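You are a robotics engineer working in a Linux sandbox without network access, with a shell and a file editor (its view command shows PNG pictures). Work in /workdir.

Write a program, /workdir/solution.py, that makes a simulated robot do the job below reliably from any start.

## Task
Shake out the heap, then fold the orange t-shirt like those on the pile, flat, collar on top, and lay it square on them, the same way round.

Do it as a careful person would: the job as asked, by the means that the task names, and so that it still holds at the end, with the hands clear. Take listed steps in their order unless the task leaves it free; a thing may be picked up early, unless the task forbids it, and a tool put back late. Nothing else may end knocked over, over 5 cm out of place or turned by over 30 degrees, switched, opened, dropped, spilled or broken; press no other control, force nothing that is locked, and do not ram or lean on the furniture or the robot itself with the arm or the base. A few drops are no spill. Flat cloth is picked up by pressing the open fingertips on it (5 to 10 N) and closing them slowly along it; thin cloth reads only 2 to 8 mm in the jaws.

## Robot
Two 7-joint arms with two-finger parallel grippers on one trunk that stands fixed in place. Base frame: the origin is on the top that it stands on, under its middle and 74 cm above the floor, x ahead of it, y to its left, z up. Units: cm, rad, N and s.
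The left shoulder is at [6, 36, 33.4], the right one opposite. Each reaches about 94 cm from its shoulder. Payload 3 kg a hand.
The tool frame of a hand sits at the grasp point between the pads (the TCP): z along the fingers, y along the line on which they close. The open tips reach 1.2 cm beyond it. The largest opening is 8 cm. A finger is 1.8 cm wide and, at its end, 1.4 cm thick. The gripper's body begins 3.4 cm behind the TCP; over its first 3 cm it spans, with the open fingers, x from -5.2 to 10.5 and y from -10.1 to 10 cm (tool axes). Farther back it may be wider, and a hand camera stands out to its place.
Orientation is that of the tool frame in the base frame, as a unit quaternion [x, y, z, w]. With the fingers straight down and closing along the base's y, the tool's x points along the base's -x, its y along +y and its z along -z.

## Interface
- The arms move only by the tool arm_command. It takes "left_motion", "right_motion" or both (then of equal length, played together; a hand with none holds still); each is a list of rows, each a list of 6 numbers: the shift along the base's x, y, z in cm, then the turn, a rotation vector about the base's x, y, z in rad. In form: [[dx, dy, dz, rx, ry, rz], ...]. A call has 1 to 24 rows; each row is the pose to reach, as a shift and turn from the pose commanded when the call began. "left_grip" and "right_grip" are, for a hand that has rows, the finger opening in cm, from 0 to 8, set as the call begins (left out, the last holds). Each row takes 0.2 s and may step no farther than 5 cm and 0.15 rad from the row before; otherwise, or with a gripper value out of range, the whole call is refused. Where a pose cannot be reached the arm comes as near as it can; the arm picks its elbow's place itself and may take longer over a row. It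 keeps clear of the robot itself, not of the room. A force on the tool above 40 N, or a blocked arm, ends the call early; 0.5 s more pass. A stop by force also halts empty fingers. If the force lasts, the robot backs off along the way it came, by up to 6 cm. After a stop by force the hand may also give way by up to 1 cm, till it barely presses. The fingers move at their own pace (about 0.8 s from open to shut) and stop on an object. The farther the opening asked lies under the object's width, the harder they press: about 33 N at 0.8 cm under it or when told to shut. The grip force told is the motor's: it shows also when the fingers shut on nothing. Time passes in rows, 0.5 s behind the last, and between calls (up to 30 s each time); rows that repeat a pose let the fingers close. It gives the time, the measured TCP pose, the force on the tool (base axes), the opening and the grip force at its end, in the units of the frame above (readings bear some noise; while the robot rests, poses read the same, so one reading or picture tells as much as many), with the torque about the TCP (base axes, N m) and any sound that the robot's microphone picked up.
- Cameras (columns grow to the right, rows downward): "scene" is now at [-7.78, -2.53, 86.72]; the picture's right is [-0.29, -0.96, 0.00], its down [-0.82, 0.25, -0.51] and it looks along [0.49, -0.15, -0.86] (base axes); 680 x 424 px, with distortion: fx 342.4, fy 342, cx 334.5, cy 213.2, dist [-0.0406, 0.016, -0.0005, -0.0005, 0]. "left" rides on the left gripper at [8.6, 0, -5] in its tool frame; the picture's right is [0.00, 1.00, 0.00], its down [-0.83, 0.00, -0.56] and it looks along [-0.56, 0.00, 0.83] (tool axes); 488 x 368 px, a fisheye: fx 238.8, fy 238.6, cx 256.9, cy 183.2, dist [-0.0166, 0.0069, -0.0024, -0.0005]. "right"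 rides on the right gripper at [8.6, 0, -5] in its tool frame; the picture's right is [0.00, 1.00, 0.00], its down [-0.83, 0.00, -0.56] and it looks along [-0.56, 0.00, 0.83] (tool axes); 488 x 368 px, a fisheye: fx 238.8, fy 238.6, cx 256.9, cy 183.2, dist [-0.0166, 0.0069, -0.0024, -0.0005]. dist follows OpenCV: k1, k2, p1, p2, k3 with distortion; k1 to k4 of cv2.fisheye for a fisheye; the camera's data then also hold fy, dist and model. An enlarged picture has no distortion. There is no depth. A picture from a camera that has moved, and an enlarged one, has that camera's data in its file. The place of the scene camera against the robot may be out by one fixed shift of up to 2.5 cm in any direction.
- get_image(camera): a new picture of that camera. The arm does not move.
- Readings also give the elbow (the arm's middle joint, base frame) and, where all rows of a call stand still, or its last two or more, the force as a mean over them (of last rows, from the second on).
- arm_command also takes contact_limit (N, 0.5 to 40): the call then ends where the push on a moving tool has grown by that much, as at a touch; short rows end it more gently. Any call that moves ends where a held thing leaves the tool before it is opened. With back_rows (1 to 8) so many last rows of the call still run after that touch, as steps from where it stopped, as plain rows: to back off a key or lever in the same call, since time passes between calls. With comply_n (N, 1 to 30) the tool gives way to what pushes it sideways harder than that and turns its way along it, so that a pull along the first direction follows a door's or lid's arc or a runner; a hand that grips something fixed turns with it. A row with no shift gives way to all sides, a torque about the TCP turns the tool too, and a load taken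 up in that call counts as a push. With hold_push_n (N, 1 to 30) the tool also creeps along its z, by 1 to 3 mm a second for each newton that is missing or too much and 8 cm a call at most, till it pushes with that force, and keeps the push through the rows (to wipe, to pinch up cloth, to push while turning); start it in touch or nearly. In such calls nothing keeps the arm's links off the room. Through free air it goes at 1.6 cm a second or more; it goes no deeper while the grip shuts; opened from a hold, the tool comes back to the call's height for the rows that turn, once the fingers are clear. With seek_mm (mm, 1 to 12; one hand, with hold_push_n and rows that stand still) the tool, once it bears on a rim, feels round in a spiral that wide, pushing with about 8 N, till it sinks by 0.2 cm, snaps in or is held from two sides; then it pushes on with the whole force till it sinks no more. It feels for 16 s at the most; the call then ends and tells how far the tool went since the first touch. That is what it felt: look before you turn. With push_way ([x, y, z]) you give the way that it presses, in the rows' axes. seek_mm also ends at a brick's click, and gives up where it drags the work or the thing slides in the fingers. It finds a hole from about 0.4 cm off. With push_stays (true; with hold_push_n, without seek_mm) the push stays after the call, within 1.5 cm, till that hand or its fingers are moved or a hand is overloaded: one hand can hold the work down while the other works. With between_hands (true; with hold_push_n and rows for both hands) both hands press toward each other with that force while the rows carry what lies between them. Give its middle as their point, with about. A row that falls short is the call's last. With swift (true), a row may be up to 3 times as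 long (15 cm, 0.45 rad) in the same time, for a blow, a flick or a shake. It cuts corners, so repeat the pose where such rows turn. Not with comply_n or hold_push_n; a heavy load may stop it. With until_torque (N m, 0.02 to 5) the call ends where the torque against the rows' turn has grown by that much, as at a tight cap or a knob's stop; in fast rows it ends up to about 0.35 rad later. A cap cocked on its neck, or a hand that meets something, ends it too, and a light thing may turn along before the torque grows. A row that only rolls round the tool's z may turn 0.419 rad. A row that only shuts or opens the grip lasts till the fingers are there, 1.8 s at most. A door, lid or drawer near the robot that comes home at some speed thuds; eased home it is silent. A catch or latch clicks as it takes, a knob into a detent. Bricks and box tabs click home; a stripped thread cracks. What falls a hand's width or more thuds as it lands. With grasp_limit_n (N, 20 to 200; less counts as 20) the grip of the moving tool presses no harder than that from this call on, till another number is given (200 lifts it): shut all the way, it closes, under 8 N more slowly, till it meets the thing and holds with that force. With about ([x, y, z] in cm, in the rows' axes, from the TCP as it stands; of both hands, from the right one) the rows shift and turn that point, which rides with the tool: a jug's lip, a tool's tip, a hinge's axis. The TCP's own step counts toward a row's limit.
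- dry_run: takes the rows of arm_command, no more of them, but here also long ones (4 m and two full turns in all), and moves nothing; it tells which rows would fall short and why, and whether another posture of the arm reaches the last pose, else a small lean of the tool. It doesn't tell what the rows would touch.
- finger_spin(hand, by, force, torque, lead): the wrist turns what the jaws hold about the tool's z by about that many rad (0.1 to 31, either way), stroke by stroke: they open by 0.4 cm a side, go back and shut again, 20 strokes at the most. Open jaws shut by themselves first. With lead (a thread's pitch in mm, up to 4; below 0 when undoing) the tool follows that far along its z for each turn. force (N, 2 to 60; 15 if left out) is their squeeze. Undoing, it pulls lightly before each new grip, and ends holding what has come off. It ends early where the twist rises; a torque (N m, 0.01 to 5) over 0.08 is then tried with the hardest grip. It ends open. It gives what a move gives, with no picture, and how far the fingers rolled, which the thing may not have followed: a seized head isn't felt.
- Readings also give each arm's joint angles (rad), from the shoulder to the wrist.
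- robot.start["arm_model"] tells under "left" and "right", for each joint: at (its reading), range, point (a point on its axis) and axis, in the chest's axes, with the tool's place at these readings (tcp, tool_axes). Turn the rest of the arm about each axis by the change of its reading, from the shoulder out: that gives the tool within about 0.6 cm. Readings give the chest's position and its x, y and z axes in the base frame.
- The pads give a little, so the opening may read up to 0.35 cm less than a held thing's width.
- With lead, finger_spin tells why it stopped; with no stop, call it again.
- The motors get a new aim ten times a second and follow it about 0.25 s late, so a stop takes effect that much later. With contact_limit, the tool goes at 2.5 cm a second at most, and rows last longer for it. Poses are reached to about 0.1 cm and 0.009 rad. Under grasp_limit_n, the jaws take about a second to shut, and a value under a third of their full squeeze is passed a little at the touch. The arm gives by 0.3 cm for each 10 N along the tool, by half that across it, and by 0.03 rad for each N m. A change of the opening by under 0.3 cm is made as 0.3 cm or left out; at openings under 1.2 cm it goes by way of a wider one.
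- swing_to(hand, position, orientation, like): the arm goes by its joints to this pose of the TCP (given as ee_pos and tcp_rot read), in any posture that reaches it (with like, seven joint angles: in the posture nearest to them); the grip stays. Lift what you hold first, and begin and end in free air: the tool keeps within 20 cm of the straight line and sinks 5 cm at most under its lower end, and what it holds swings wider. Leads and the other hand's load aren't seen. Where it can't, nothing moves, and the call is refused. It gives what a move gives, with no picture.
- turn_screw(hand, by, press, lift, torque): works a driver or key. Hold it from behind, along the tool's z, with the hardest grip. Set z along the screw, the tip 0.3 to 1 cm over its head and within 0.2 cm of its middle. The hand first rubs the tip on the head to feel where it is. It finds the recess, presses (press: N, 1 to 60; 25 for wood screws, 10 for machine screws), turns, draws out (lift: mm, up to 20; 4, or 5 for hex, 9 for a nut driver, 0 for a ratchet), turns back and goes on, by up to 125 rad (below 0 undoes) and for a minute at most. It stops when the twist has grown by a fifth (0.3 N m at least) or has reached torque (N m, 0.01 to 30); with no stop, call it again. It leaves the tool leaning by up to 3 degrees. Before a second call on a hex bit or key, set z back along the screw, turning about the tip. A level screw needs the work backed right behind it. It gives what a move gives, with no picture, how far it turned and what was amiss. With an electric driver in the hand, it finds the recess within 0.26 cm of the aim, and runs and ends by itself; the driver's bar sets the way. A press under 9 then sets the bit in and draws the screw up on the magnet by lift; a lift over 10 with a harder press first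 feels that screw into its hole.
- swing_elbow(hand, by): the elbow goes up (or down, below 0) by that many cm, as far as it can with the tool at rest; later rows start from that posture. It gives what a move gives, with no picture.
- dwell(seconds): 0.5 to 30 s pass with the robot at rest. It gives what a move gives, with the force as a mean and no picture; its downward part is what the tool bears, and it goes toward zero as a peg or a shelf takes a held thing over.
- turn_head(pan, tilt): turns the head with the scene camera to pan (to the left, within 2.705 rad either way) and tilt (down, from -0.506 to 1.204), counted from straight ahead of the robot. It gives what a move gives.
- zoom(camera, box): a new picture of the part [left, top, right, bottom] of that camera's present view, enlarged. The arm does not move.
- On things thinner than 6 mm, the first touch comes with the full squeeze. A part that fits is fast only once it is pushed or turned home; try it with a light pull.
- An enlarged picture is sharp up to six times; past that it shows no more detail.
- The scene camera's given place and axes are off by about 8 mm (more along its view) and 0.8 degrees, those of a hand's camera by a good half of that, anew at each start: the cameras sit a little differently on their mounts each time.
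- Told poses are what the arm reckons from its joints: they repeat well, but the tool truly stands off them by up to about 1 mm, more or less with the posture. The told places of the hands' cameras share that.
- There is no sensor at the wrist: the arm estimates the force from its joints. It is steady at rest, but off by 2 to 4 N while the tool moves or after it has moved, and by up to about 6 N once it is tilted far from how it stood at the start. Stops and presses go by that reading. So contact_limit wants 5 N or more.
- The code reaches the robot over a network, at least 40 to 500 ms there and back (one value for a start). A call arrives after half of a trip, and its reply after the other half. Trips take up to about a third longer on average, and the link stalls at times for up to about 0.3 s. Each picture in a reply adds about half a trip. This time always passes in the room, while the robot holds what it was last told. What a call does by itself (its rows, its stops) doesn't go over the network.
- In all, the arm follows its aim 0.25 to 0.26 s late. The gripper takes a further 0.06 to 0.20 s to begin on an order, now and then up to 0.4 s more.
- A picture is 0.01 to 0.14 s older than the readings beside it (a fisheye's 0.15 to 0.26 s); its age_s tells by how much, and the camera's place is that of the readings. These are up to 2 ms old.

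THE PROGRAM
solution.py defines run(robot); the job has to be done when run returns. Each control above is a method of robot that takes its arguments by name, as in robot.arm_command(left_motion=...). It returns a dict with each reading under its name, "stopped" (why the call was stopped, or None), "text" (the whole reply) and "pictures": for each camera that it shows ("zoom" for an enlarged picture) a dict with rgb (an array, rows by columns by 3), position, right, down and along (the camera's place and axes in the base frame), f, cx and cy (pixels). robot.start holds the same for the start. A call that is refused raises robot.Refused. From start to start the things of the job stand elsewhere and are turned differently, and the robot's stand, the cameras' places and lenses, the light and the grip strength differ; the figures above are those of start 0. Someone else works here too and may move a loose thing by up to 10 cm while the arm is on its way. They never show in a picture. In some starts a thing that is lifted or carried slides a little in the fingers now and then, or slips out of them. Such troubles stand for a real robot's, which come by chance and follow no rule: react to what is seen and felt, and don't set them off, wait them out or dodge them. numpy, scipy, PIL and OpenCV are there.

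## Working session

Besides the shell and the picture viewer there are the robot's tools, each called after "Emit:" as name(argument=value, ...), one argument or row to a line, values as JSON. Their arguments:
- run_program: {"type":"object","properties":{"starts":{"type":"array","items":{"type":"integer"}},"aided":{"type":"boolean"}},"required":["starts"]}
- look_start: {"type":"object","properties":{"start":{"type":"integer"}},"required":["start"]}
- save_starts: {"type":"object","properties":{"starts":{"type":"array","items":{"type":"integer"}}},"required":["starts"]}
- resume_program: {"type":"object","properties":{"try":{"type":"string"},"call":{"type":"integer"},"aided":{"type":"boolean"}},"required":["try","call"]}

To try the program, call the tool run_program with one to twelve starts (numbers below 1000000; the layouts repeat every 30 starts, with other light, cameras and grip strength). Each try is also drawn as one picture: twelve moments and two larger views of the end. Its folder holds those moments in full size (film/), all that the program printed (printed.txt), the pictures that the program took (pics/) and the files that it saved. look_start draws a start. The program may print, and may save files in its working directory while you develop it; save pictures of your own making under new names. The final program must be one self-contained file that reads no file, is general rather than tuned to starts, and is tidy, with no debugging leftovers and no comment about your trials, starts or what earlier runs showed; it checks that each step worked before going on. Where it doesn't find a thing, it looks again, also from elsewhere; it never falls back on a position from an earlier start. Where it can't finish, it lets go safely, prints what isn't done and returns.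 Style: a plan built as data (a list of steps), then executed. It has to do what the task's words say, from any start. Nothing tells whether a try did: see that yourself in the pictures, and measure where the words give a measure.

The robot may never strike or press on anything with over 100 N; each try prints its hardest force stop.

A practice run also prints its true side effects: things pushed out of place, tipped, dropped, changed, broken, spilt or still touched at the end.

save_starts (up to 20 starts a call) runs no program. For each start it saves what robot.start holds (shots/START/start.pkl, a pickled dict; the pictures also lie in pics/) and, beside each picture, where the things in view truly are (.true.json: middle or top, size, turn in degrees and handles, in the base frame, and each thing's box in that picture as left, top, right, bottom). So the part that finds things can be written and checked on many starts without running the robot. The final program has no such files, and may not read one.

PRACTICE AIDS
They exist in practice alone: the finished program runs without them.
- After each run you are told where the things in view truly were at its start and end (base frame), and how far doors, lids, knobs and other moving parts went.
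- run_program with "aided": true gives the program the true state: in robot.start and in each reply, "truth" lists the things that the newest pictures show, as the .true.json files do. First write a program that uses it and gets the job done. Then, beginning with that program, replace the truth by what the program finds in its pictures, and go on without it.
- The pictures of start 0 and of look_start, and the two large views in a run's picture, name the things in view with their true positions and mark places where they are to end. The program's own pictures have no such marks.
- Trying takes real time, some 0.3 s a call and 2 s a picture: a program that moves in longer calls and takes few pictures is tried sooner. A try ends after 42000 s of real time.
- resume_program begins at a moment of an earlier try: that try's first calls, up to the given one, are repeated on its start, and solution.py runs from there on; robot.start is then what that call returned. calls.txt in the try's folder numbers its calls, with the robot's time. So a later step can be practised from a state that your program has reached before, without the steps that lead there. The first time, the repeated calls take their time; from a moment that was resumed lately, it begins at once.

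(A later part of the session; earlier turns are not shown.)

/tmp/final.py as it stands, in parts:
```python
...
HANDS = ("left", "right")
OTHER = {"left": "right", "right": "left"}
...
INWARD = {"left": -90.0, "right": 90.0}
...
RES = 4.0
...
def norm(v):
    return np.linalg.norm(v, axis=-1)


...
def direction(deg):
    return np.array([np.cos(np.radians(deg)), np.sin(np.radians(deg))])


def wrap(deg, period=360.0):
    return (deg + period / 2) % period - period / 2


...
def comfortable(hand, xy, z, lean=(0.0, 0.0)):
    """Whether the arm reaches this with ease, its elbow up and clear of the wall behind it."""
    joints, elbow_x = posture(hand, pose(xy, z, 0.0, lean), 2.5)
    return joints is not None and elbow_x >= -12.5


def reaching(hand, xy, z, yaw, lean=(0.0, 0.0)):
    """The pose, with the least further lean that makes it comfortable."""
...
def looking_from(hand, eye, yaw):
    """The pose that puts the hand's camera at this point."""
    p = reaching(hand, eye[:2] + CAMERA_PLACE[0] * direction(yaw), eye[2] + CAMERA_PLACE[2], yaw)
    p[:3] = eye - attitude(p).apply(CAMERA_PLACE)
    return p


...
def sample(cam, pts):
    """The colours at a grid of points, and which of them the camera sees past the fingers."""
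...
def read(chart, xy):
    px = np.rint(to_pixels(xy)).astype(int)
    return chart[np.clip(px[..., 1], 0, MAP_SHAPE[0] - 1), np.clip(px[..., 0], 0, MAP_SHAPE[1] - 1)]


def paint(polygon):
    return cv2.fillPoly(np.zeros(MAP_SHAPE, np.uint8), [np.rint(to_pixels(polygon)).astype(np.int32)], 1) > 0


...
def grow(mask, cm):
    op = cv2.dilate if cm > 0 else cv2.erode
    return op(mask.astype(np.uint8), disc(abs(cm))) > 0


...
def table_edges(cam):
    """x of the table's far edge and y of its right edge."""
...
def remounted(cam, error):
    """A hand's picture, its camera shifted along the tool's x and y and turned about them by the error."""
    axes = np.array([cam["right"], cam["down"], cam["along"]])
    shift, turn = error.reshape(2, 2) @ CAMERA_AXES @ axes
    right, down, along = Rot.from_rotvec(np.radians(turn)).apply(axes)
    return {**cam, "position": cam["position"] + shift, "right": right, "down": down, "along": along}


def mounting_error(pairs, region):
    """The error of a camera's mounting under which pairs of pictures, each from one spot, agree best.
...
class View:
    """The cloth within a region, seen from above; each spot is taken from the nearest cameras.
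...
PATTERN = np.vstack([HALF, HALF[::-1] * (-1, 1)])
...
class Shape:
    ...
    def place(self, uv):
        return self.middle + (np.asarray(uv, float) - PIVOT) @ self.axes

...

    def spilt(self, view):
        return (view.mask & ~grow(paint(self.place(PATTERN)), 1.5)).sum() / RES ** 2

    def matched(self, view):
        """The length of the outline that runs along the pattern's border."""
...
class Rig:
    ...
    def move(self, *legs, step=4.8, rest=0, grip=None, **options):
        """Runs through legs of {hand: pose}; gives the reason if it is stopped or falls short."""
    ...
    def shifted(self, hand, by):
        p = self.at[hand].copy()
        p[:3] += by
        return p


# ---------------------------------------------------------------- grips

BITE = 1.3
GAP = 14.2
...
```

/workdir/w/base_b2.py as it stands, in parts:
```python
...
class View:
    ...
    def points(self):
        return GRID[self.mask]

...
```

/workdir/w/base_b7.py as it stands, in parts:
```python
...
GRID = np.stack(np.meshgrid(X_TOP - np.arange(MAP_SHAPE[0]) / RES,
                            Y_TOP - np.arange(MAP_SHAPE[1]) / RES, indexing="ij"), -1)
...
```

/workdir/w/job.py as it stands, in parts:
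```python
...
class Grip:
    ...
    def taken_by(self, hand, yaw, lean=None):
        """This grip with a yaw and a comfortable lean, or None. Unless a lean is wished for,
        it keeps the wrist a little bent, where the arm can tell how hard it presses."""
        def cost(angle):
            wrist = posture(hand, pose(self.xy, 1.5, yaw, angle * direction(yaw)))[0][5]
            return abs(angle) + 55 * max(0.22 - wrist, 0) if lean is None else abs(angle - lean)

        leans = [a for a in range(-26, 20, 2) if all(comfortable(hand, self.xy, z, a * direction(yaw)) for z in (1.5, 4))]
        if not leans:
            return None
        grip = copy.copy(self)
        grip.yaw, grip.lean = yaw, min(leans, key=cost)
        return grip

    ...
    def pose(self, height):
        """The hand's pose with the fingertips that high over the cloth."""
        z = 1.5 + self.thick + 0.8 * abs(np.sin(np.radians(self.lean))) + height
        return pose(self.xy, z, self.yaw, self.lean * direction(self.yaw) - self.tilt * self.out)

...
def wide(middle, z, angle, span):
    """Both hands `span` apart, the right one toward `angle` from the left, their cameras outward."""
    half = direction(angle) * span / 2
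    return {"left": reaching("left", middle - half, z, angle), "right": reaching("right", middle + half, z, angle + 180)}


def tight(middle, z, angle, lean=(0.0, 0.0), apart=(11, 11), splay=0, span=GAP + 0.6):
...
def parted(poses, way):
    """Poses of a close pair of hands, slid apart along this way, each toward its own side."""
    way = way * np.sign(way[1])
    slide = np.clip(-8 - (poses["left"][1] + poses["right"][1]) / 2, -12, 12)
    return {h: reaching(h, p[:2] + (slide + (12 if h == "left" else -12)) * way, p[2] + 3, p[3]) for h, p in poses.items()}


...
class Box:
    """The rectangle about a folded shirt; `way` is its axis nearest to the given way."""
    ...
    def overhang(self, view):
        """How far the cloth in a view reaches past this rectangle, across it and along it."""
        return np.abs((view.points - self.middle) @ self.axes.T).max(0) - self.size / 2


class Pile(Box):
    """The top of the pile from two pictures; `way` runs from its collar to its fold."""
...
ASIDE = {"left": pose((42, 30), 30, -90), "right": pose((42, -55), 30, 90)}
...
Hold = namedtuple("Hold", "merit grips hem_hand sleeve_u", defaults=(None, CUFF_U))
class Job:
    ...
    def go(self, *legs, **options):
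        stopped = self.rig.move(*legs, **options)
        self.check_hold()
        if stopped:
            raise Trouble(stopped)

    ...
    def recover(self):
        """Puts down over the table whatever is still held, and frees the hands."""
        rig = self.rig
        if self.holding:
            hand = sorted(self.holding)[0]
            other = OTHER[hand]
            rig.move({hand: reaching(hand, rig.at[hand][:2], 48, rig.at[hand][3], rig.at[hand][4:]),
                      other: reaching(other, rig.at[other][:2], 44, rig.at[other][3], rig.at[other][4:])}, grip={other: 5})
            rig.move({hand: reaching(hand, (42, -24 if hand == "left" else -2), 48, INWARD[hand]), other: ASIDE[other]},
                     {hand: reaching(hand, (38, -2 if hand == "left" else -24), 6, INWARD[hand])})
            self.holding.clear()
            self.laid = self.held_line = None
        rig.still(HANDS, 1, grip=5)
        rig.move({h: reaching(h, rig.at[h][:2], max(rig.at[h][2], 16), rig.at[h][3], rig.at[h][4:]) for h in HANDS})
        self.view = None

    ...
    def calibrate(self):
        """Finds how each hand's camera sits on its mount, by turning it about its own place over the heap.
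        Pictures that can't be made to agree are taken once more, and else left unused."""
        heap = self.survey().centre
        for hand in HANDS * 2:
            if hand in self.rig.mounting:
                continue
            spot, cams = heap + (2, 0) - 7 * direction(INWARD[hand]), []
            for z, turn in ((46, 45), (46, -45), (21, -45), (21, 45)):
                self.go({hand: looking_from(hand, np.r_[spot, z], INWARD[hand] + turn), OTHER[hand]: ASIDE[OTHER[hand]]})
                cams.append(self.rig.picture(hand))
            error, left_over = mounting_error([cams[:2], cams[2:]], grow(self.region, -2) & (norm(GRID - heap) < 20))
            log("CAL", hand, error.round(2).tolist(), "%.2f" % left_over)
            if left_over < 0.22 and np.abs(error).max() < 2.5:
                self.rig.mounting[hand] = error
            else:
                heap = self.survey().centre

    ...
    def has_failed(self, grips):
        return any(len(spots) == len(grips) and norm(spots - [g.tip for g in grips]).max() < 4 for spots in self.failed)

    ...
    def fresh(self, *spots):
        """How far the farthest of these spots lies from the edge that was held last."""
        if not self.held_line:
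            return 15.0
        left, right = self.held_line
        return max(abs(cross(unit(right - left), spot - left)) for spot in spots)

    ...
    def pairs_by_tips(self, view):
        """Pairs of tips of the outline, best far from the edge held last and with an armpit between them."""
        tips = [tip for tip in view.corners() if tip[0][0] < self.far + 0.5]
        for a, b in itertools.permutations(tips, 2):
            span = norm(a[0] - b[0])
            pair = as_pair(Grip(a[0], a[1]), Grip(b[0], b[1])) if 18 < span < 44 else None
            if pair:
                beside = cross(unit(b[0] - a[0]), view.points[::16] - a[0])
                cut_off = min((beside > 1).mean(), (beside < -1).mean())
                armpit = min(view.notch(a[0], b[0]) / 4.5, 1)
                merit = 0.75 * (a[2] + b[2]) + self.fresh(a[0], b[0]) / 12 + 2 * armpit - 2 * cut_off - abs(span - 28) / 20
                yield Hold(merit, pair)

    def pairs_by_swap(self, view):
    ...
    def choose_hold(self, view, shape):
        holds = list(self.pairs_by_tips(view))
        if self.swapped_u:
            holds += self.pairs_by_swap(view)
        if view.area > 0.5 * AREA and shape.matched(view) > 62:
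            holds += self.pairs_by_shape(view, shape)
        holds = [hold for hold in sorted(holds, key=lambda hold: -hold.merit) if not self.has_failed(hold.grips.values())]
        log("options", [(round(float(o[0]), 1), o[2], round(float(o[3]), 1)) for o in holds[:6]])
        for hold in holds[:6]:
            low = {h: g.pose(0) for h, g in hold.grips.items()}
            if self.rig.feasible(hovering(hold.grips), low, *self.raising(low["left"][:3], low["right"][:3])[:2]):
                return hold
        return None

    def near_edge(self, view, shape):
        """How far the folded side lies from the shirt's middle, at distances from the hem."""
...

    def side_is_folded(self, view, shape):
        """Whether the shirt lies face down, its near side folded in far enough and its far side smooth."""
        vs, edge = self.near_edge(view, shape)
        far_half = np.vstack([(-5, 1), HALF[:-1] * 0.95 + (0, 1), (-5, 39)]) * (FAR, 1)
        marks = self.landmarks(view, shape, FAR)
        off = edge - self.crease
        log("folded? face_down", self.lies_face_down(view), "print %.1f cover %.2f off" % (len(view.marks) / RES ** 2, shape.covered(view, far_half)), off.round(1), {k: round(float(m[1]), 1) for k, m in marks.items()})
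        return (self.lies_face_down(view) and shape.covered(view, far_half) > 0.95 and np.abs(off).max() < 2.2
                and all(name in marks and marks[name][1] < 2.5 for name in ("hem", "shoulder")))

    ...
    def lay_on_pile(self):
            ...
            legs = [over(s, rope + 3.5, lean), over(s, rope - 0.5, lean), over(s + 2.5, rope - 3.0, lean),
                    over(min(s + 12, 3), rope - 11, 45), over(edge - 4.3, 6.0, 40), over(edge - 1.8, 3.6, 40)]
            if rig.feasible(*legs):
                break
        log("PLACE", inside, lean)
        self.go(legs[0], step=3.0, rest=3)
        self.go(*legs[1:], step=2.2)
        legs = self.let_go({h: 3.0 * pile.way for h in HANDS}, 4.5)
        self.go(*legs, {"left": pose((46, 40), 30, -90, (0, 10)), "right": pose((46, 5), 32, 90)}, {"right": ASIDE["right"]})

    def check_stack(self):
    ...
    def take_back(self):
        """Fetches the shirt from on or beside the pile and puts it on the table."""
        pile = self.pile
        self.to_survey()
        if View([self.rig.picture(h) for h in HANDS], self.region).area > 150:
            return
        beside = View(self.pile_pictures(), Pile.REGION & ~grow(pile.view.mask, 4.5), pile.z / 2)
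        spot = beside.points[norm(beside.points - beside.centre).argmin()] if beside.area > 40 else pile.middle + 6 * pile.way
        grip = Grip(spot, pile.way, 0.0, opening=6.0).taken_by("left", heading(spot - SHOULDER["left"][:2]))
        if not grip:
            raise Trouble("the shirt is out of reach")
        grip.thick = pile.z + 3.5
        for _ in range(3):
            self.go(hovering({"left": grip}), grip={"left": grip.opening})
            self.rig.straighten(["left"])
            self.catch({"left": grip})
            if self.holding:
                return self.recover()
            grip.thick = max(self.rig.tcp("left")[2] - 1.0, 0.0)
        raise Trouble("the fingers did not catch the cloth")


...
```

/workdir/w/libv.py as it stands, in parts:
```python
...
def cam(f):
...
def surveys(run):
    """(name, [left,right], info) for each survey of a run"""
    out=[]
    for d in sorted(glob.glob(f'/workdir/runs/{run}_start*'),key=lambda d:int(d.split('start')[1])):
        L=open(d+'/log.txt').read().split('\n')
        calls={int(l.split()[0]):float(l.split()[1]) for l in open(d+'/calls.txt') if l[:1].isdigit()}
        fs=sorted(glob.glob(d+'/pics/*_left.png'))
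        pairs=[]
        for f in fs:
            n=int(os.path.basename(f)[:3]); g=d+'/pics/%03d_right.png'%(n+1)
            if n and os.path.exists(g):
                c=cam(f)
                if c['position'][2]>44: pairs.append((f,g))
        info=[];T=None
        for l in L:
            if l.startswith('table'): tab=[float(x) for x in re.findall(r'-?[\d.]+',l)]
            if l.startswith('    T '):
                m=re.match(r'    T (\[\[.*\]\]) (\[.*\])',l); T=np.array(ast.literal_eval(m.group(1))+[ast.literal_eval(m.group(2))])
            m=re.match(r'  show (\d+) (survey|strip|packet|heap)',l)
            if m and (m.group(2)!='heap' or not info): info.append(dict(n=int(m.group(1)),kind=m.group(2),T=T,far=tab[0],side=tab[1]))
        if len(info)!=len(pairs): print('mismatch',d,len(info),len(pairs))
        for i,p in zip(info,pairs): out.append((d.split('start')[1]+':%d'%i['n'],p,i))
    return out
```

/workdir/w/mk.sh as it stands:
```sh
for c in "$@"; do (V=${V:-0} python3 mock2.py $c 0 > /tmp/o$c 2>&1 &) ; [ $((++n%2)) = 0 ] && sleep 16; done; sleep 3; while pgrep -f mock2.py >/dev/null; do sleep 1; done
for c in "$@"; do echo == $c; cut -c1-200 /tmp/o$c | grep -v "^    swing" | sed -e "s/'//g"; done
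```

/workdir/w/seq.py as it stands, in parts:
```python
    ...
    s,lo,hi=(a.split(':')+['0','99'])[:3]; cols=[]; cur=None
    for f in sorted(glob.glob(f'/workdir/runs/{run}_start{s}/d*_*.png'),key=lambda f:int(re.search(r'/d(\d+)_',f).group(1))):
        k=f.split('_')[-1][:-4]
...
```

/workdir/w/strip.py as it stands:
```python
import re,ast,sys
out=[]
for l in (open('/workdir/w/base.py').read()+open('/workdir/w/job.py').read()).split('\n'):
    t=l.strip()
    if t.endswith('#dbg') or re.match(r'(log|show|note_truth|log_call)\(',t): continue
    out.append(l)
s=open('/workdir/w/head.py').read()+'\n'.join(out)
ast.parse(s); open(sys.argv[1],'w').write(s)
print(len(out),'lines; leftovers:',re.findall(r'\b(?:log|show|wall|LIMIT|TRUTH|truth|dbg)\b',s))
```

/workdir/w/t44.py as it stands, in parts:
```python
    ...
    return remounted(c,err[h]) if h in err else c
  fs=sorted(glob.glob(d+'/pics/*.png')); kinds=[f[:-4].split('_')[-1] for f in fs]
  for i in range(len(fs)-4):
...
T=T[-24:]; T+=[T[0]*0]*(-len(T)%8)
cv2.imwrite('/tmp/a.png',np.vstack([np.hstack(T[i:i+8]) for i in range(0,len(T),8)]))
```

```bash
cd /workdir/w; python3 - <<'E'
s=open('job.py').read()
def rep(a,b):
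    global s
    assert s.count(a)==1,a
    s=s.replace(a,b)
rep('''        leans = [a for a in range(-26, 20, 2) if all(comfortable(hand, self.xy, z, a * direction(yaw)) for z in (1.5, 4))]
''','''        leans = [a for a in range(-26, 20, 2)
                 if all(comfortable(hand, self.xy, z, a * direction(yaw)) for z in (1.5, 4))]
''')
rep('''    return {"left": reaching("left", middle - half, z, angle), "right": reaching("right", middle + half, z, angle + 180)}
''','''    return {"left": reaching("left", middle - half, z, angle),
            "right": reaching("right", middle + half, z, angle + 180)}
''')
rep('''    return {h: reaching(h, p[:2] + (slide + (12 if h == "left" else -12)) * way, p[2] + 3, p[3]) for h, p in poses.items()}
''','''    slides = {"left": slide + 12, "right": slide - 12}
    return {h: reaching(h, p[:2] + slides[h] * way, p[2] + 3, p[3]) for h, p in poses.items()}
''')
rep('''            rig.move({hand: reaching(hand, rig.at[hand][:2], 48, rig.at[hand][3], rig.at[hand][4:]),
                      other: reaching(other, rig.at[other][:2], 44, rig.at[other][3], rig.at[other][4:])}, grip={other: 5})
''','''            rig.move({hand: rig.at_height(hand, 48), other: rig.at_height(other, 44)}, grip={other: 5})
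''')
rep('''        rig.move({h: reaching(h, rig.at[h][:2], max(rig.at[h][2], 16), rig.at[h][3], rig.at[h][4:]) for h in HANDS})
''','''        rig.move({h: rig.at_height(h, max(rig.at[h][2], 16)) for h in HANDS})
''')
rep('''                self.go({hand: looking_from(hand, np.r_[spot, z], INWARD[hand] + turn), OTHER[hand]: ASIDE[OTHER[hand]]})
''','''                self.go({**ASIDE, hand: looking_from(hand, np.r_[spot, z], INWARD[hand] + turn)})
''')
rep('''                merit = 0.75 * (a[2] + b[2]) + self.fresh(a[0], b[0]) / 12 + 2 * armpit - 2 * cut_off - abs(span - 28) / 20
                yield Hold(merit, pair)
''','''                merit = 0.75 * (a[2] + b[2]) + self.fresh(a[0], b[0]) / 12 + 2 * armpit
                yield Hold(merit - 2 * cut_off - abs(span - 28) / 20, pair)
''')
rep('''        holds = [hold for hold in sorted(holds, key=lambda hold: -hold.merit) if not self.has_failed(hold.grips.values())]
''','''        holds = [hold for hold in holds if not self.has_failed(hold.grips.values())]
        holds.sort(key=lambda hold: -hold.merit)
''')
rep('''        self.go(*legs, {"left": pose((46, 40), 30, -90, (0, 10)), "right": pose((46, 5), 32, 90)}, {"right": ASIDE["right"]})
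''','''        apart = {"left": pose((46, 40), 30, -90, (0, 10)), "right": pose((46, 5), 32, 90)}
        self.go(*legs, apart, {"right": ASIDE["right"]})
''')
rep('''        spot = beside.points[norm(beside.points - beside.centre).argmin()] if beside.area > 40 else pile.middle + 6 * pile.way
''','''        spot = pile.middle + 6 * pile.way
        if beside.area > 40:
            spot = beside.points[norm(beside.points - beside.centre).argmin()]
''')
rep('''        vs, edge = self.near_edge(view, shape)
        far_half''','''        off = self.near_edge(view, shape)[1] - self.crease
        far_half''')
rep('''        off = edge - self.crease
''','')
open('job.py','w').write(s)
s=open('base.py').read()
rep('''    def spilt(self, view):
        return (view.mask & ~grow(paint(self.place(PATTERN)), 1.5)).sum() / RES ** 2

''','''    def spilt(self, view):  #dbg
        return (view.mask & ~grow(paint(self.place(PATTERN)), 1.5)).sum() / RES ** 2  #dbg
#dbg
''')
rep('''        p[:3] += by
        return p
''','''        p[:3] += by
        return p

    def at_height(self, hand, z):
        p = self.at[hand]
        return reaching(hand, p[:2], z, p[3], p[4:])
''')
open('base.py','w').write(s)
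E
python3 strip.py /tmp/final.py; awk 'length>120' /tmp/final.py; sed -n 1,12p /tmp/final.py; sed -n 525,545p /tmp/final.py; bash mk.sh 0 3 2>&1 | grep -v BAD; sed -n 90,140p fake.py
```

```text
1393 lines; leftovers: ['wall']
"""Shakes out a crumpled t-shirt, folds it like those on the pile and lays it square on them.

The shirt is taken up and laid down until it hangs by one side, front toward the robot. It is then
drawn onto the table face down, both sides are folded in, the hem is laid over to the collar, and
the packet is turned over onto the pile. Lengths are in cm and angles in degrees, unless noted.
"""
import copy
import itertools
import time
from collections import namedtuple

import cv2
        """How far the arm has turned its elbow aside, in rad."""
        return abs(self.state[hand + "_joint angles"][2])

    def straighten(self, hands, allowed=0.25):
        for hand in hands:
            if self.askew(hand) > allowed and posture(hand, self.at[hand])[0]:
                self.swing(hand, self.at[hand])

    def shifted(self, hand, by):
        p = self.at[hand].copy()
        p[:3] += by
        return p

    def at_height(self, hand, z):
        p = self.at[hand]
        return reaching(hand, p[:2], z, p[3], p[4:])


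# ---------------------------------------------------------------- grips

BITE = 1.3
== 0
Setback at spread the shirt and fold one side in: the shirt does not lie open.
wall 18
CAL left [0.47, -0.66, 0.43, 0.3] 0.01
CAL right [-0.29, 0.38, 0.58, -0.83] 0.01
TROUBLE the shirt does not lie open
FAR {left: ([12.4, 1.2], 8.9), right: ([19.6, 33.1], 11.3)} [ 43.2 -16.1] -92.0 [0.  8.5]
PLACE -1.0 45
== 3
Setback at spread the shirt and fold one side in: the shirt does not lie open.
wall 16
CAL left [0.47, -0.66, 0.43, 0.3] 0.01
CAL right [-0.29, 0.38, 0.58, -0.83] 0.01
TROUBLE the shirt does not lie open
FAR {left: ([12.4, 1.2], 8.8), right: ([19.6, 33.1], 11.1)} [43.3 -9.4] -92.0 [0.  8.5]
PLACE -1.0 45
        r.move({"right": pose((45, -25), 50, 0)}, {"right": pose((75, -40), 40, 0, (25, 0))}, {"right": pose((75, -40), 15, 0, (25, 0))}); r.still(["right"], 3, grip=8)
        r.move({"right": pose((75, -40), 35, 0, (25, 0))}, {"right": pose((45, -40), 35, 0)})
        class S: pass
        w = S(); w.start = r.state; w.Refused = robot.Refused
        for n in ("turn_head", "zoom", "swing_to", "arm_command", "get_image", "dry_run"): setattr(w, n, getattr(robot, n))
        case = int(abs(robot.start["left_ee_pos"][0]) * 100) % 12
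        robot = w
    f = Fake(robot, up, case); f.real_pile = up > 0
    class Job(_Job):
        def __init__(s, robot):
            _Job.__init__(s, robot); f.job = s
        def shake_out(s):
            if not SHORT: return _Job.shake_out(s)
            if f.case % 2:
                s.laid = Shape((32.5, s.left_end - 21), -90.)
                P = PATTERN.copy(); P[:, 0] = np.minimum(P[:, 0], 12.8)
                f.polys = [s.laid.place(P)]
            else:
                f.polys = [Shape((33.5, s.left_end - 21), 103.).place(PATTERN)]
        def look_at_hanging(s):
            class H: by_end = False; by_side = s.span < 39; shows_front = True; hem_leftward = 0.0
            return H
        def final_picture(s, stack): pass
    PLAN[-5] = PLAN[-5]._replace(action=Job.shake_out)
    for i in (-3, -2, -1): PLAN[i] = PLAN[i]._replace(check=None)
    _run(f)
```

```bash
cd /workdir/w; sed -i 's/^    _run(f)$/    if os.environ.get("TB"):\n        once = iter(["test flaw", None]); PLAN[-1] = PLAN[-1]._replace(check=lambda j: next(once))\n    _run(f)/' fake.py; TB=1 bash mk.sh 0 2>&1 | grep -v BAD; grep -A14 "test flaw" /tmp/mk0/log.txt | cut -c1-90
```

```text
== 0
Setback at spread the shirt and fold one side in: the shirt does not lie open.
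Setback at lay it on the pile: test flaw.
wall 29
CAL left [0.47, -0.66, 0.43, 0.3] 0.01
CAL right [-0.29, 0.38, 0.58, -0.83] 0.01
TROUBLE the shirt does not lie open
FAR {left: ([12.4, 1.2], 8.9), right: ([19.6, 33.1], 11.3)} [ 43.2 -16.1] -92.0 [0.  8.5]
PLACE -1.0 45
TROUBLE test flaw
FAR {left: ([12.4, 1.2], 8.9), right: ([19.6, 33.1], 11.3)} [ 43.2 -16.1] -92.0 [0.  8.5]
PLACE -1.0 45
TROUBLE test flaw
  t=174.1 l (46.0 40.0 30.0) w5.00 F(0 0 0) e1 q(0.5 -0.5 -0.5 2.6 -0.5 1.0 -1.3) r (42.0 
  t=175.1 l (46.0 40.0 30.0) w5.00 F(0 0 0) e1 q(0.5 -0.5 -0.5 2.6 -0.5 1.0 -1.3) r (42.0 
  t=176.6 l (35.0 2.0 42.0) w5.00 F(0 0 0) e4 q(0.9 -0.4 0.0 2.2 -0.0 1.3 -0.7) r (42.0 -5
  t=178.1 l (35.0 2.0 42.0) w5.00 F(0 0 0) e4 q(0.9 -0.4 0.0 2.2 -0.0 1.3 -0.7) r (36.0 -3
  t=179.9 l (36.0 25.0 40.0) w5.00 F(0 0 0) e-3 q(0.7 -0.7 -0.1 2.5 -0.4 1.5 -0.9) r (36.0
  t=181.3 l (50.0 25.0 40.0) w5.00 F(0 0 0) e7 q(0.7 -0.3 -0.3 2.2 -0.4 1.4 -1.1) r (36.0 
  t=184.1 l (34.5 23.7 22.5) w6.00 F(0 0 0) e0 q(0.6 -0.5 -0.2 2.8 -0.1 1.0 0.1) r (36.0 -
  t=185.7 l (34.5 23.7 10.4) w6.00 F(0 0 0) e11 q(0.6 -0.1 -0.2 2.9 -0.0 0.5 0.0) r (36.0 
  t=191.3 l (34.5 23.7 10.4) w6.00 F(0 0 0) e11 q(0.6 -0.1 -0.2 2.9 -0.0 0.5 0.0) r (36.0 
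  t=192.3 l (34.5 23.7 10.4) w0.40 F(0 0 0) e11 q(0.6 -0.1 -0.2 2.9 -0.0 0.5 0.0) r (36.0 
PINCH {'left': ([34.5, 23.7], 0.0, -23, -10, 0.4)}
  t=194.7 l (34.5 23.7 48.0) w0.40 F(0 0 0) e-4 q(0.6 -0.7 -0.1 2.3 -0.1 1.7 0.1) r (36.0 
  t=199.7 l (38.0 -2.0 6.0) w0.40 F(0 0 0) e19 q(0.8 0.4 0.1 2.4 -0.1 0.4 -0.7) r (42.0 -5
  t=200.7 l (38.0 -2.0 6.0) w5.00 F(0 0 0) e19 q(0.8 0.4 0.1 2.4 -0.1 0.4 -0.7) r (42.0 -5
```

```bash
cd /workdir/w; cp job.py job_b8.py; cp base.py base_b8.py; python3 strip.py /workdir/solution.py; cp /workdir/solution.py final_b8.py; cd ..; python3 -c "
import solution as s; print([p.name for p in s.PLAN])"; rm -rf __pycache__
```

```text
1393 lines; leftovers: ['wall']
['find the table', 'calibrate the hand cameras', "find the table's edges anew", 'find the pile', 'shake out the heap', 'spread the shirt and fold one side in', 'fold the other side in', 'fold it in half', 'lay it on the pile']
```

Emit:
run_program(
  starts=[60,61,62,63,64,65,66,67,68,69,70,71],
)

```text
start 60: the program ran to its end; ended at 954 s after 525 calls; force stops 2, the hardest at 64 N; side effects: none; picture: runs/023_start60/film.png
truly, at the start (base frame, cm): orange t-shirt middle [39.4, -17.6, 2.7], its own corners (two of the hem, then the upper outer ends) [[38.8, -16.8, 0.1], [39.7, -22.6, 0.1], [40.3, -26.6, 0.2], [38.2, -8.5, 0.1]], the middle of its top edge [34.6, -27.2, 0.3], 24% lying open
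truly, at the end (base frame, cm): orange t-shirt middle [36.0, 33.1, 6.3], its own corners (two of the hem, then the upper outer ends) [[28.2, 27.8, 6.5], [31.0, 39.5, 6.3], [30.8, 42.1, 5.3], [31.3, 35.6, 7.4]], the middle of its top edge [23.4, 33.4, 5.1], 30% lying open
Setback at 'shake out the heap': the cloth slipped from the fingers.
Setback at 'spread the shirt and fold one side in': the shirt does not lie open.
Setback at 'spread the shirt and fold one side in': the shirt does not lie open.
Setback at 'spread the shirt and fold one side in': the shirt does not lie open.

start 61: the program ran to its end; ended at 428 s after 222 calls; force stops 0; side effects: none; picture: runs/023_start61/film.png
truly, at the start (base frame, cm): orange t-shirt middle [40.8, -19.8, 2.8], its own corners (two of the hem, then the upper outer ends) [[46.9, -22.1, 0.2], [44.7, -13.1, 0.2], [41.9, -10.2, 0.1], [44.5, -28.3, 0.1]], the middle of its top edge [31.0, -16.9, 0.2], 20% lying open
truly, at the end (base frame, cm): orange t-shirt middle [40.3, 29.8, 6.4], its own corners (two of the hem, then the upper outer ends) [[32.3, 24.6, 5.5], [32.5, 32.2, 6.0], [34.1, 37.5, 6.9], [38.8, 31.0, 8.0]], the middle of its top edge [28.8, 29.1, 5.1], 27% lying open

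start 62: the program ran to its end; ended at 1091 s after 539 calls; force stops 0; side effects: none; picture: runs/023_start62/film.png
truly, at the start (base frame, cm): orange t-shirt middle [40.7, -18.8, 2.8], its own corners (two of the hem, then the upper outer ends) [[46.1, -15.0, 0.2], [37.4, -11.8, 0.2], [33.5, -12.5, 0.1], [49.9, -20.4, 0.1]], the middle of its top edge [32.9, -25.3, 0.2], 20% lying open
truly, at the end (base frame, cm): orange t-shirt middle [31.2, 37.1, 6.3], its own corners (two of the hem, then the upper outer ends) [[25.1, 33.3, 5.7], [23.3, 39.9, 6.5], [24.0, 44.0, 5.8], [25.0, 36.7, 6.6]], the middle of its top edge [19.3, 34.0, 5.1], 29% lying open
Setback at 'lay it on the pile': it is not square on the pile.
Setback: the cloth slipped from the fingers.
Setback at 'spread the shirt and fold one side in': the shirt does not lie open.
Setback at 'spread the shirt and fold one side in': the shirt does not lie open.

start 63: the program ran to its end; ended at 336 s after 170 calls; force stops 1, the hardest at 49 N; side effects: none; picture: runs/023_start63/film.png
truly, at the start (base frame, cm): orange t-shirt middle [40.3, -18.3, 2.8], its own corners (two of the hem, then the upper outer ends) [[42.3, -12.1, 0.2], [33.5, -14.7, 0.2], [30.7, -17.6, 0.1], [48.6, -14.2, 0.1]], the middle of its top edge [37.8, -28.2, 0.2], 20% lying open
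truly, at the end (base frame, cm): orange t-shirt middle [34.6, 30.1, 6.3], its own corners (two of the hem, then the upper outer ends) [[26.6, 29.0, 5.9], [31.3, 35.0, 5.6], [31.1, 39.6, 5.6], [32.6, 33.1, 7.9]], the middle of its top edge [22.3, 35.2, 5.1], 31% lying open

start 64: the program ran to its end; ended at 260 s after 152 calls; force stops 0; side effects: none; picture: runs/023_start64/film.png
truly, at the start (base frame, cm): orange t-shirt middle [38.8, -19.0, 2.8], its own corners (two of the hem, then the upper outer ends) [[32.3, -17.9, 0.2], [36.2, -26.3, 0.2], [39.4, -28.6, 0.1], [33.5, -11.3, 0.1]], the middle of its top edge [48.9, -20.0, 0.2], 20% lying open
truly, at the end (base frame, cm): orange t-shirt middle [37.6, 36.4, 6.4], its own corners (two of the hem, then the upper outer ends) [[34.1, 26.9, 5.4], [30.6, 37.0, 5.4], [28.9, 40.1, 5.2], [34.6, 36.5, 7.6]], the middle of its top edge [25.9, 30.7, 5.1], 31% lying open

start 65: the program ran to its end; ended at 317 s after 186 calls; force stops 0; side effects: none; picture: runs/023_start65/film.png
truly, at the start (base frame, cm): orange t-shirt middle [40.1, -20.3, 2.8], its own corners (two of the hem, then the upper outer ends) [[42.8, -26.3, 0.2], [47.6, -18.5, 0.2], [47.7, -14.4, 0.1], [36.7, -29.0, 0.1]], the middle of its top edge [35.3, -11.3, 0.2], 20% lying open
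truly, at the end (base frame, cm): orange t-shirt middle [31.7, 24.9, 6.4], its own corners (two of the hem, then the upper outer ends) [[22.7, 23.0, 5.1], [26.7, 31.0, 5.3], [26.1, 32.9, 5.9], [29.5, 27.2, 8.0]], the middle of its top edge [19.8, 27.0, 5.1], 30% lying open

start 66: the program ran to its end; ended at 298 s after 152 calls; force stops 0; side effects: none; picture: runs/023_start66/film.png
truly, at the start (base frame, cm): orange t-shirt middle [41.5, -19.4, 2.7], its own corners (two of the hem, then the upper outer ends) [[42.5, -19.0, 0.1], [36.6, -18.4, 0.1], [32.6, -17.9, 0.2], [50.6, -20.4, 0.1]], the middle of its top edge [33.4, -12.3, 0.3], 24% lying open
truly, at the end (base frame, cm): orange t-shirt middle [32.8, 28.1, 6.2], its own corners (two of the hem, then the upper outer ends) [[26.2, 22.7, 5.1], [23.6, 30.8, 5.4], [23.8, 31.0, 5.7], [29.5, 29.4, 5.8]], the middle of its top edge [21.6, 22.3, 5.1], 30% lying open

start 67: the program ran to its end; ended at 914 s after 438 calls; force stops 1, the hardest at 57 N; side effects: none; picture: runs/023_start67/film.png
truly, at the start (base frame, cm): orange t-shirt middle [40.7, -18.7, 2.8], its own corners (two of the hem, then the upper outer ends) [[45.8, -14.6, 0.2], [37.0, -12.0, 0.2], [33.0, -12.9, 0.1], [50.0, -19.8, 0.1]], the middle of its top edge [33.3, -25.7, 0.2], 20% lying open
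truly, at the end (base frame, cm): orange t-shirt middle [32.4, 32.1, 6.3], its own corners (two of the hem, then the upper outer ends) [[23.6, 29.2, 5.6], [27.5, 36.8, 5.7], [29.2, 41.5, 5.3], [27.3, 35.9, 6.9]], the middle of its top edge [20.2, 35.4, 5.1], 30% lying open
Setback: the cloth slipped from the fingers.
Setback at 'spread the shirt and fold one side in': the shirt does not lie open.
Setback: the cloth slipped from the fingers.
Setback at 'spread the shirt and fold one side in': the shirt does not lie open.

start 68: the program ran to its end; ended at 295 s after 171 calls; force stops 0; side effects: none; picture: runs/023_start68/film.png
truly, at the start (base frame, cm): orange t-shirt middle [40.7, -17.9, 2.7], its own corners (two of the hem, then the upper outer ends) [[40.9, -16.8, 0.1], [37.4, -21.6, 0.1], [35.0, -24.8, 0.2], [46.2, -10.5, 0.1]], the middle of its top edge [30.5, -21.3, 0.3], 25% lying open
truly, at the end (base frame, cm): orange t-shirt middle [33.0, 33.8, 6.3], its own corners (two of the hem, then the upper outer ends) [[29.3, 25.5, 6.0], [26.1, 34.8, 5.4], [23.9, 37.6, 6.1], [26.5, 31.0, 5.9]], the middle of its top edge [21.8, 29.4, 5.1], 31% lying open

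start 69: the program ran to its end; ended at 506 s after 274 calls; force stops 0; side effects: none; picture: runs/023_start69/film.png
truly, at the start (base frame, cm): orange t-shirt middle [40.5, -17.8, 2.7], its own corners (two of the hem, then the upper outer ends) [[40.5, -16.7, 0.1], [37.8, -21.9, 0.1], [35.8, -25.4, 0.2], [45.0, -9.8, 0.1]], the middle of its top edge [30.9, -22.4, 0.3], 25% lying open
truly, at the end (base frame, cm): orange t-shirt middle [35.1, 31.0, 6.5], its own corners (two of the hem, then the upper outer ends) [[27.6, 25.4, 5.5], [28.7, 35.1, 5.7], [27.4, 37.4, 5.1], [31.9, 32.7, 6.8]], the middle of its top edge [23.1, 28.9, 5.1], 29% lying open

start 70: the program ran to its end; ended at 335 s after 187 calls; force stops 0; side effects: none; picture: runs/023_start70/film.png
truly, at the start (base frame, cm): orange t-shirt middle [40.9, -19.5, 2.8], its own corners (two of the hem, then the upper outer ends) [[47.4, -19.8, 0.2], [42.6, -12.0, 0.2], [39.1, -10.0, 0.1], [47.0, -26.5, 0.1]], the middle of its top edge [30.7, -19.6, 0.2], 20% lying open
truly, at the end (base frame, cm): orange t-shirt middle [33.8, 27.4, 6.2], its own corners (two of the hem, then the upper outer ends) [[27.2, 20.8, 6.5], [27.5, 33.5, 5.9], [25.4, 34.0, 5.8], [30.2, 29.6, 6.4]], the middle of its top edge [21.1, 24.5, 5.1], 31% lying open

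start 71: the program ran to its end; ended at 776 s after 468 calls; force stops 2, the hardest at 48 N; side effects: none; picture: runs/023_start71/film.png
truly, at the start (base frame, cm): orange t-shirt middle [39.3, -18.4, 2.8], its own corners (two of the hem, then the upper outer ends) [[35.3, -13.1, 0.2], [32.4, -21.8, 0.2], [33.1, -25.8, 0.1], [40.7, -9.2, 0.1]], the middle of its top edge [45.9, -26.1, 0.2], 20% lying open; folded orange t-shirt middle [28.7, 25.5, 3.9], turned 87.0 degrees; folded orange t-shirt middle [27.7, 25.5, 1.8], turned 84.0 degrees; shirt board middle [28.2, 25.0, 0.4], turned 86.0 degrees
truly, at the end (base frame, cm): orange t-shirt middle [30.0, 26.3, 6.3], its own corners (two of the hem, then the upper outer ends) [[22.4, 20.8, 5.7], [23.2, 30.0, 5.1], [23.1, 33.9, 5.9], [27.3, 29.0, 7.5]], the middle of its top edge [17.5, 25.2, 5.1], 30% lying open
Setback: a grip lies off the table.
Setback: a grip lies off the table.
Setback: a grip lies off the table.
Setback: a grip lies off the table.
Setback: a grip lies off the table.
Setback at 'spread the shirt and fold one side in': the shirt does not lie open.
Setback at 'spread the shirt and fold one side in': the shirt does not lie open.
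```

```bash
cd /workdir/w; cat > judge.py <<'E'
from libv import *
import sys,pickle
exec(open('/workdir/w/final_b8.py').read())
run=sys.argv[1]; T=[]
for s in sys.argv[2:]:
    d=f'/workdir/runs/{run}_start{s}'
    fs=[f for f in sorted(glob.glob(d+'/pics/*.png')) if not os.path.basename(f).startswith('000')]; kinds=[f[:-4].split('_')[-1] for f in fs]
    raw=[cam(f) for f in fs[:14]]; far,side=table_edges(raw[1])
    region=(GRID[...,0]<far+.3)&(GRID[...,0]>10)&(GRID[...,1]>side+.3)&(GRID[...,1]<10); heap=View(raw[2:4],region).centre
    err={h:mounting_error([raw[i:i+2],raw[i+2:i+4]],grow(region,-2)&(norm(GRID-heap)<20)) for h,i in(('left',4),('right',8))}
    def C(f):
        c=cam(f); h=f[:-4].split('_')[-1]
        return remounted(c,err[h][0]) if h in err else c
    for i in range(6,len(fs)-1):
        if kinds[i-4:i+2]==['left','left','left','right','left','left'] and cam(fs[i-2])['position'][2]<25 and cam(fs[i])['position'][2]>35:
            p0=Pile([C(f) for f in fs[i-4:i-2]],(1,12)); p1=Pile([C(f) for f in fs[i:i+2]],(p0.z+2,p0.z+5))
            pk=View([C(f) for f in fs[i-6:i-4]],region,1.2); b=Box(pk,np.array([0,-1.]))
            o=(p1.view.points-p0.middle)@p0.axes.T; m=(p1.view.marks-p0.middle)@p0.axes.T
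            e=p1.middle-p0.middle; e=e@p0.axes.T
            print(s,'last' if i+2==len(fs) else 'REDO','pile',p0.middle.round(1),'%.0f z%.1f %.1fx%.1f | packet %.1fx%.1f | stack z%.1f %.1fx%.1f turn %+.0f edges L%+.1f R%+.1f collar%+.1f fold%+.1f jut'%(p0.angle,p0.z,*p0.size,*b.size,p1.z,*p1.size,wrap(p1.angle-p0.angle),*(np.array([-e[0],e[0],-e[1],e[1]])+np.repeat(p1.size-p0.size,2)/2)),p1.jut.round(1),'over',p0.overhang(p1.view).round(1),'print %+.1f'%np.percentile(m[:,0],[2,98]).mean(),'cal %.2f %.2f'%(err['left'][1],err['right'][1]))
            U,V=np.meshgrid(np.arange(-15,15,.1),np.arange(16.5,-16.5,-.1)); xy=p0.middle+np.dstack([U,V])@p0.axes
            t=sample(C(fs[i]),np.dstack([xy,np.full(U.shape,p1.z-.5)]))[0][:,:,::-1].copy()
            for g,c in((0,(255,255,0)),(2.5,(0,0,0))):
                w,l=p0.size/2+g; cv2.rectangle(t,(int(150-10*w),int(165-10*l)),(int(150+10*w),int(165+10*l)),c,1)
            cv2.putText(t,s+('' if i+2==len(fs) else ' redo'),(4,20),0,.7,(255,255,255),2); T.append(t)
T+=[T[0]*0]*(-len(T)%5)
cv2.imwrite('/tmp/a.png',np.vstack([np.hstack(T[i:i+5]) for i in range(0,len(T),5)]))
E
python3 judge.py 023 $(seq 60 71)
```

```text
60 last pile [34.8 33.7] -7 z3.8 17.9x21.1 | packet 17.2x23.0 | stack z7.5 17.9x22.7 turn +1 edges L-0.6 R+0.6 collar+0.1 fold+1.5 jut [0.5 0.8] over [1.1 1.8] print +1.3 cal 0.08 0.06
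61 last pile [39.5 30. ] -0 z3.8 17.9x21.2 | packet 16.9x21.7 | stack z7.2 17.5x21.8 turn +1 edges L-0.6 R+0.2 collar+0.1 fold+0.5 jut [0.7 0.9] over [1.1 0.9] print +0.9 cal 0.08 0.08
62 REDO pile [29.8 36.5] 15 z3.5 18.2x21.1 | packet 18.7x22.6 | stack z6.8 19.5x22.7 turn +4 edges L-0.5 R+1.9 collar+0.3 fold+1.3 jut [1.  0.8] over [2.8 1.7] print +1.6 cal 0.10 0.07
62 last pile [29.8 36.5] 15 z3.5 18.2x21.1 | packet 17.7x22.3 | stack z7.0 18.4x22.3 turn +1 edges L-0.1 R+0.3 collar-0.4 fold+1.5 jut [0.6 1. ] over [0.9 1.8] print +0.4 cal 0.10 0.07
63 last pile [33.4 30.3] -25 z4.0 17.7x21.1 | packet 17.2x23.2 | stack z7.5 17.8x23.5 turn +1 edges L+0.0 R+0.1 collar+0.9 fold+1.5 jut [0.3 0.7] over [0.5 1.8] print +0.6 cal 0.08 0.06
64 last pile [35.8 35.2] 23 z4.2 18.0x21.1 | packet 18.1x22.7 | stack z7.8 18.1x23.1 turn +3 edges L-0.1 R+0.2 collar+0.0 fold+2.0 jut [0.4 0.9] over [0.8 2.4] print -0.5 cal 0.07 0.06
65 last pile [30.9 25.7] -15 z4.5 18.0x21.3 | packet 18.4x22.2 | stack z8.0 19.2x22.1 turn +0 edges L-0.1 R+1.3 collar-0.0 fold+0.9 jut [0.6 1.1] over [1.6 1.2] print +2.1 cal 0.10 0.04
66 last pile [31.4 28.4] 19 z4.5 18.0x21.2 | packet 18.4x22.1 | stack z7.8 18.9x22.5 turn +2 edges L-0.3 R+1.3 collar+0.2 fold+1.1 jut [1.1 0.9] over [1.7 1.3] print +1.7 cal 0.05 0.04
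67 last pile [31.6 31.9] -17 z4.5 17.8x21.0 | packet 17.8x21.9 | stack z7.8 18.3x22.9 turn -2 edges L+0.3 R+0.2 collar+0.8 fold+1.1 jut [0.5 0.9] over [0.8 1.6] print +0.1 cal 0.11 0.05
68 last pile [32.1 33.5] 23 z3.8 18.0x21.0 | packet 18.8x22.2 | stack z6.8 19.5x22.5 turn +5 edges L+0.4 R+1.0 collar+0.3 fold+1.2 jut [0.9 0.9] over [2.3 1.6] print -0.3 cal 0.06 0.05
69 last pile [34.4 29.9] 3 z4.2 17.8x21.2 | packet 17.5x22.2 | stack z8.0 17.8x22.2 turn -0 edges L+0.7 R-0.7 collar+0.6 fold+0.5 jut [0.7 1. ] over [1.4 1.5] print +0.2 cal 0.08 0.03
70 last pile [32.6 28. ] 1 z4.5 18.0x21.4 | packet 18.8x22.7 | stack z7.5 19.3x23.2 turn +4 edges L-0.1 R+1.4 collar+0.4 fold+1.3 jut [0.8 1.1] over [2.2 1.7] print +1.4 cal 0.10 0.05
71 last pile [29.2 25.6] -3 z4.0 17.8x21.0 | packet 17.9x22.3 | stack z7.2 18.1x22.4 turn +1 edges L+0.9 R-0.6 collar+0.7 fold+0.7 jut [0.5 0.7] over [1.3 1.5] print -0.3 cal 0.07 0.09
```

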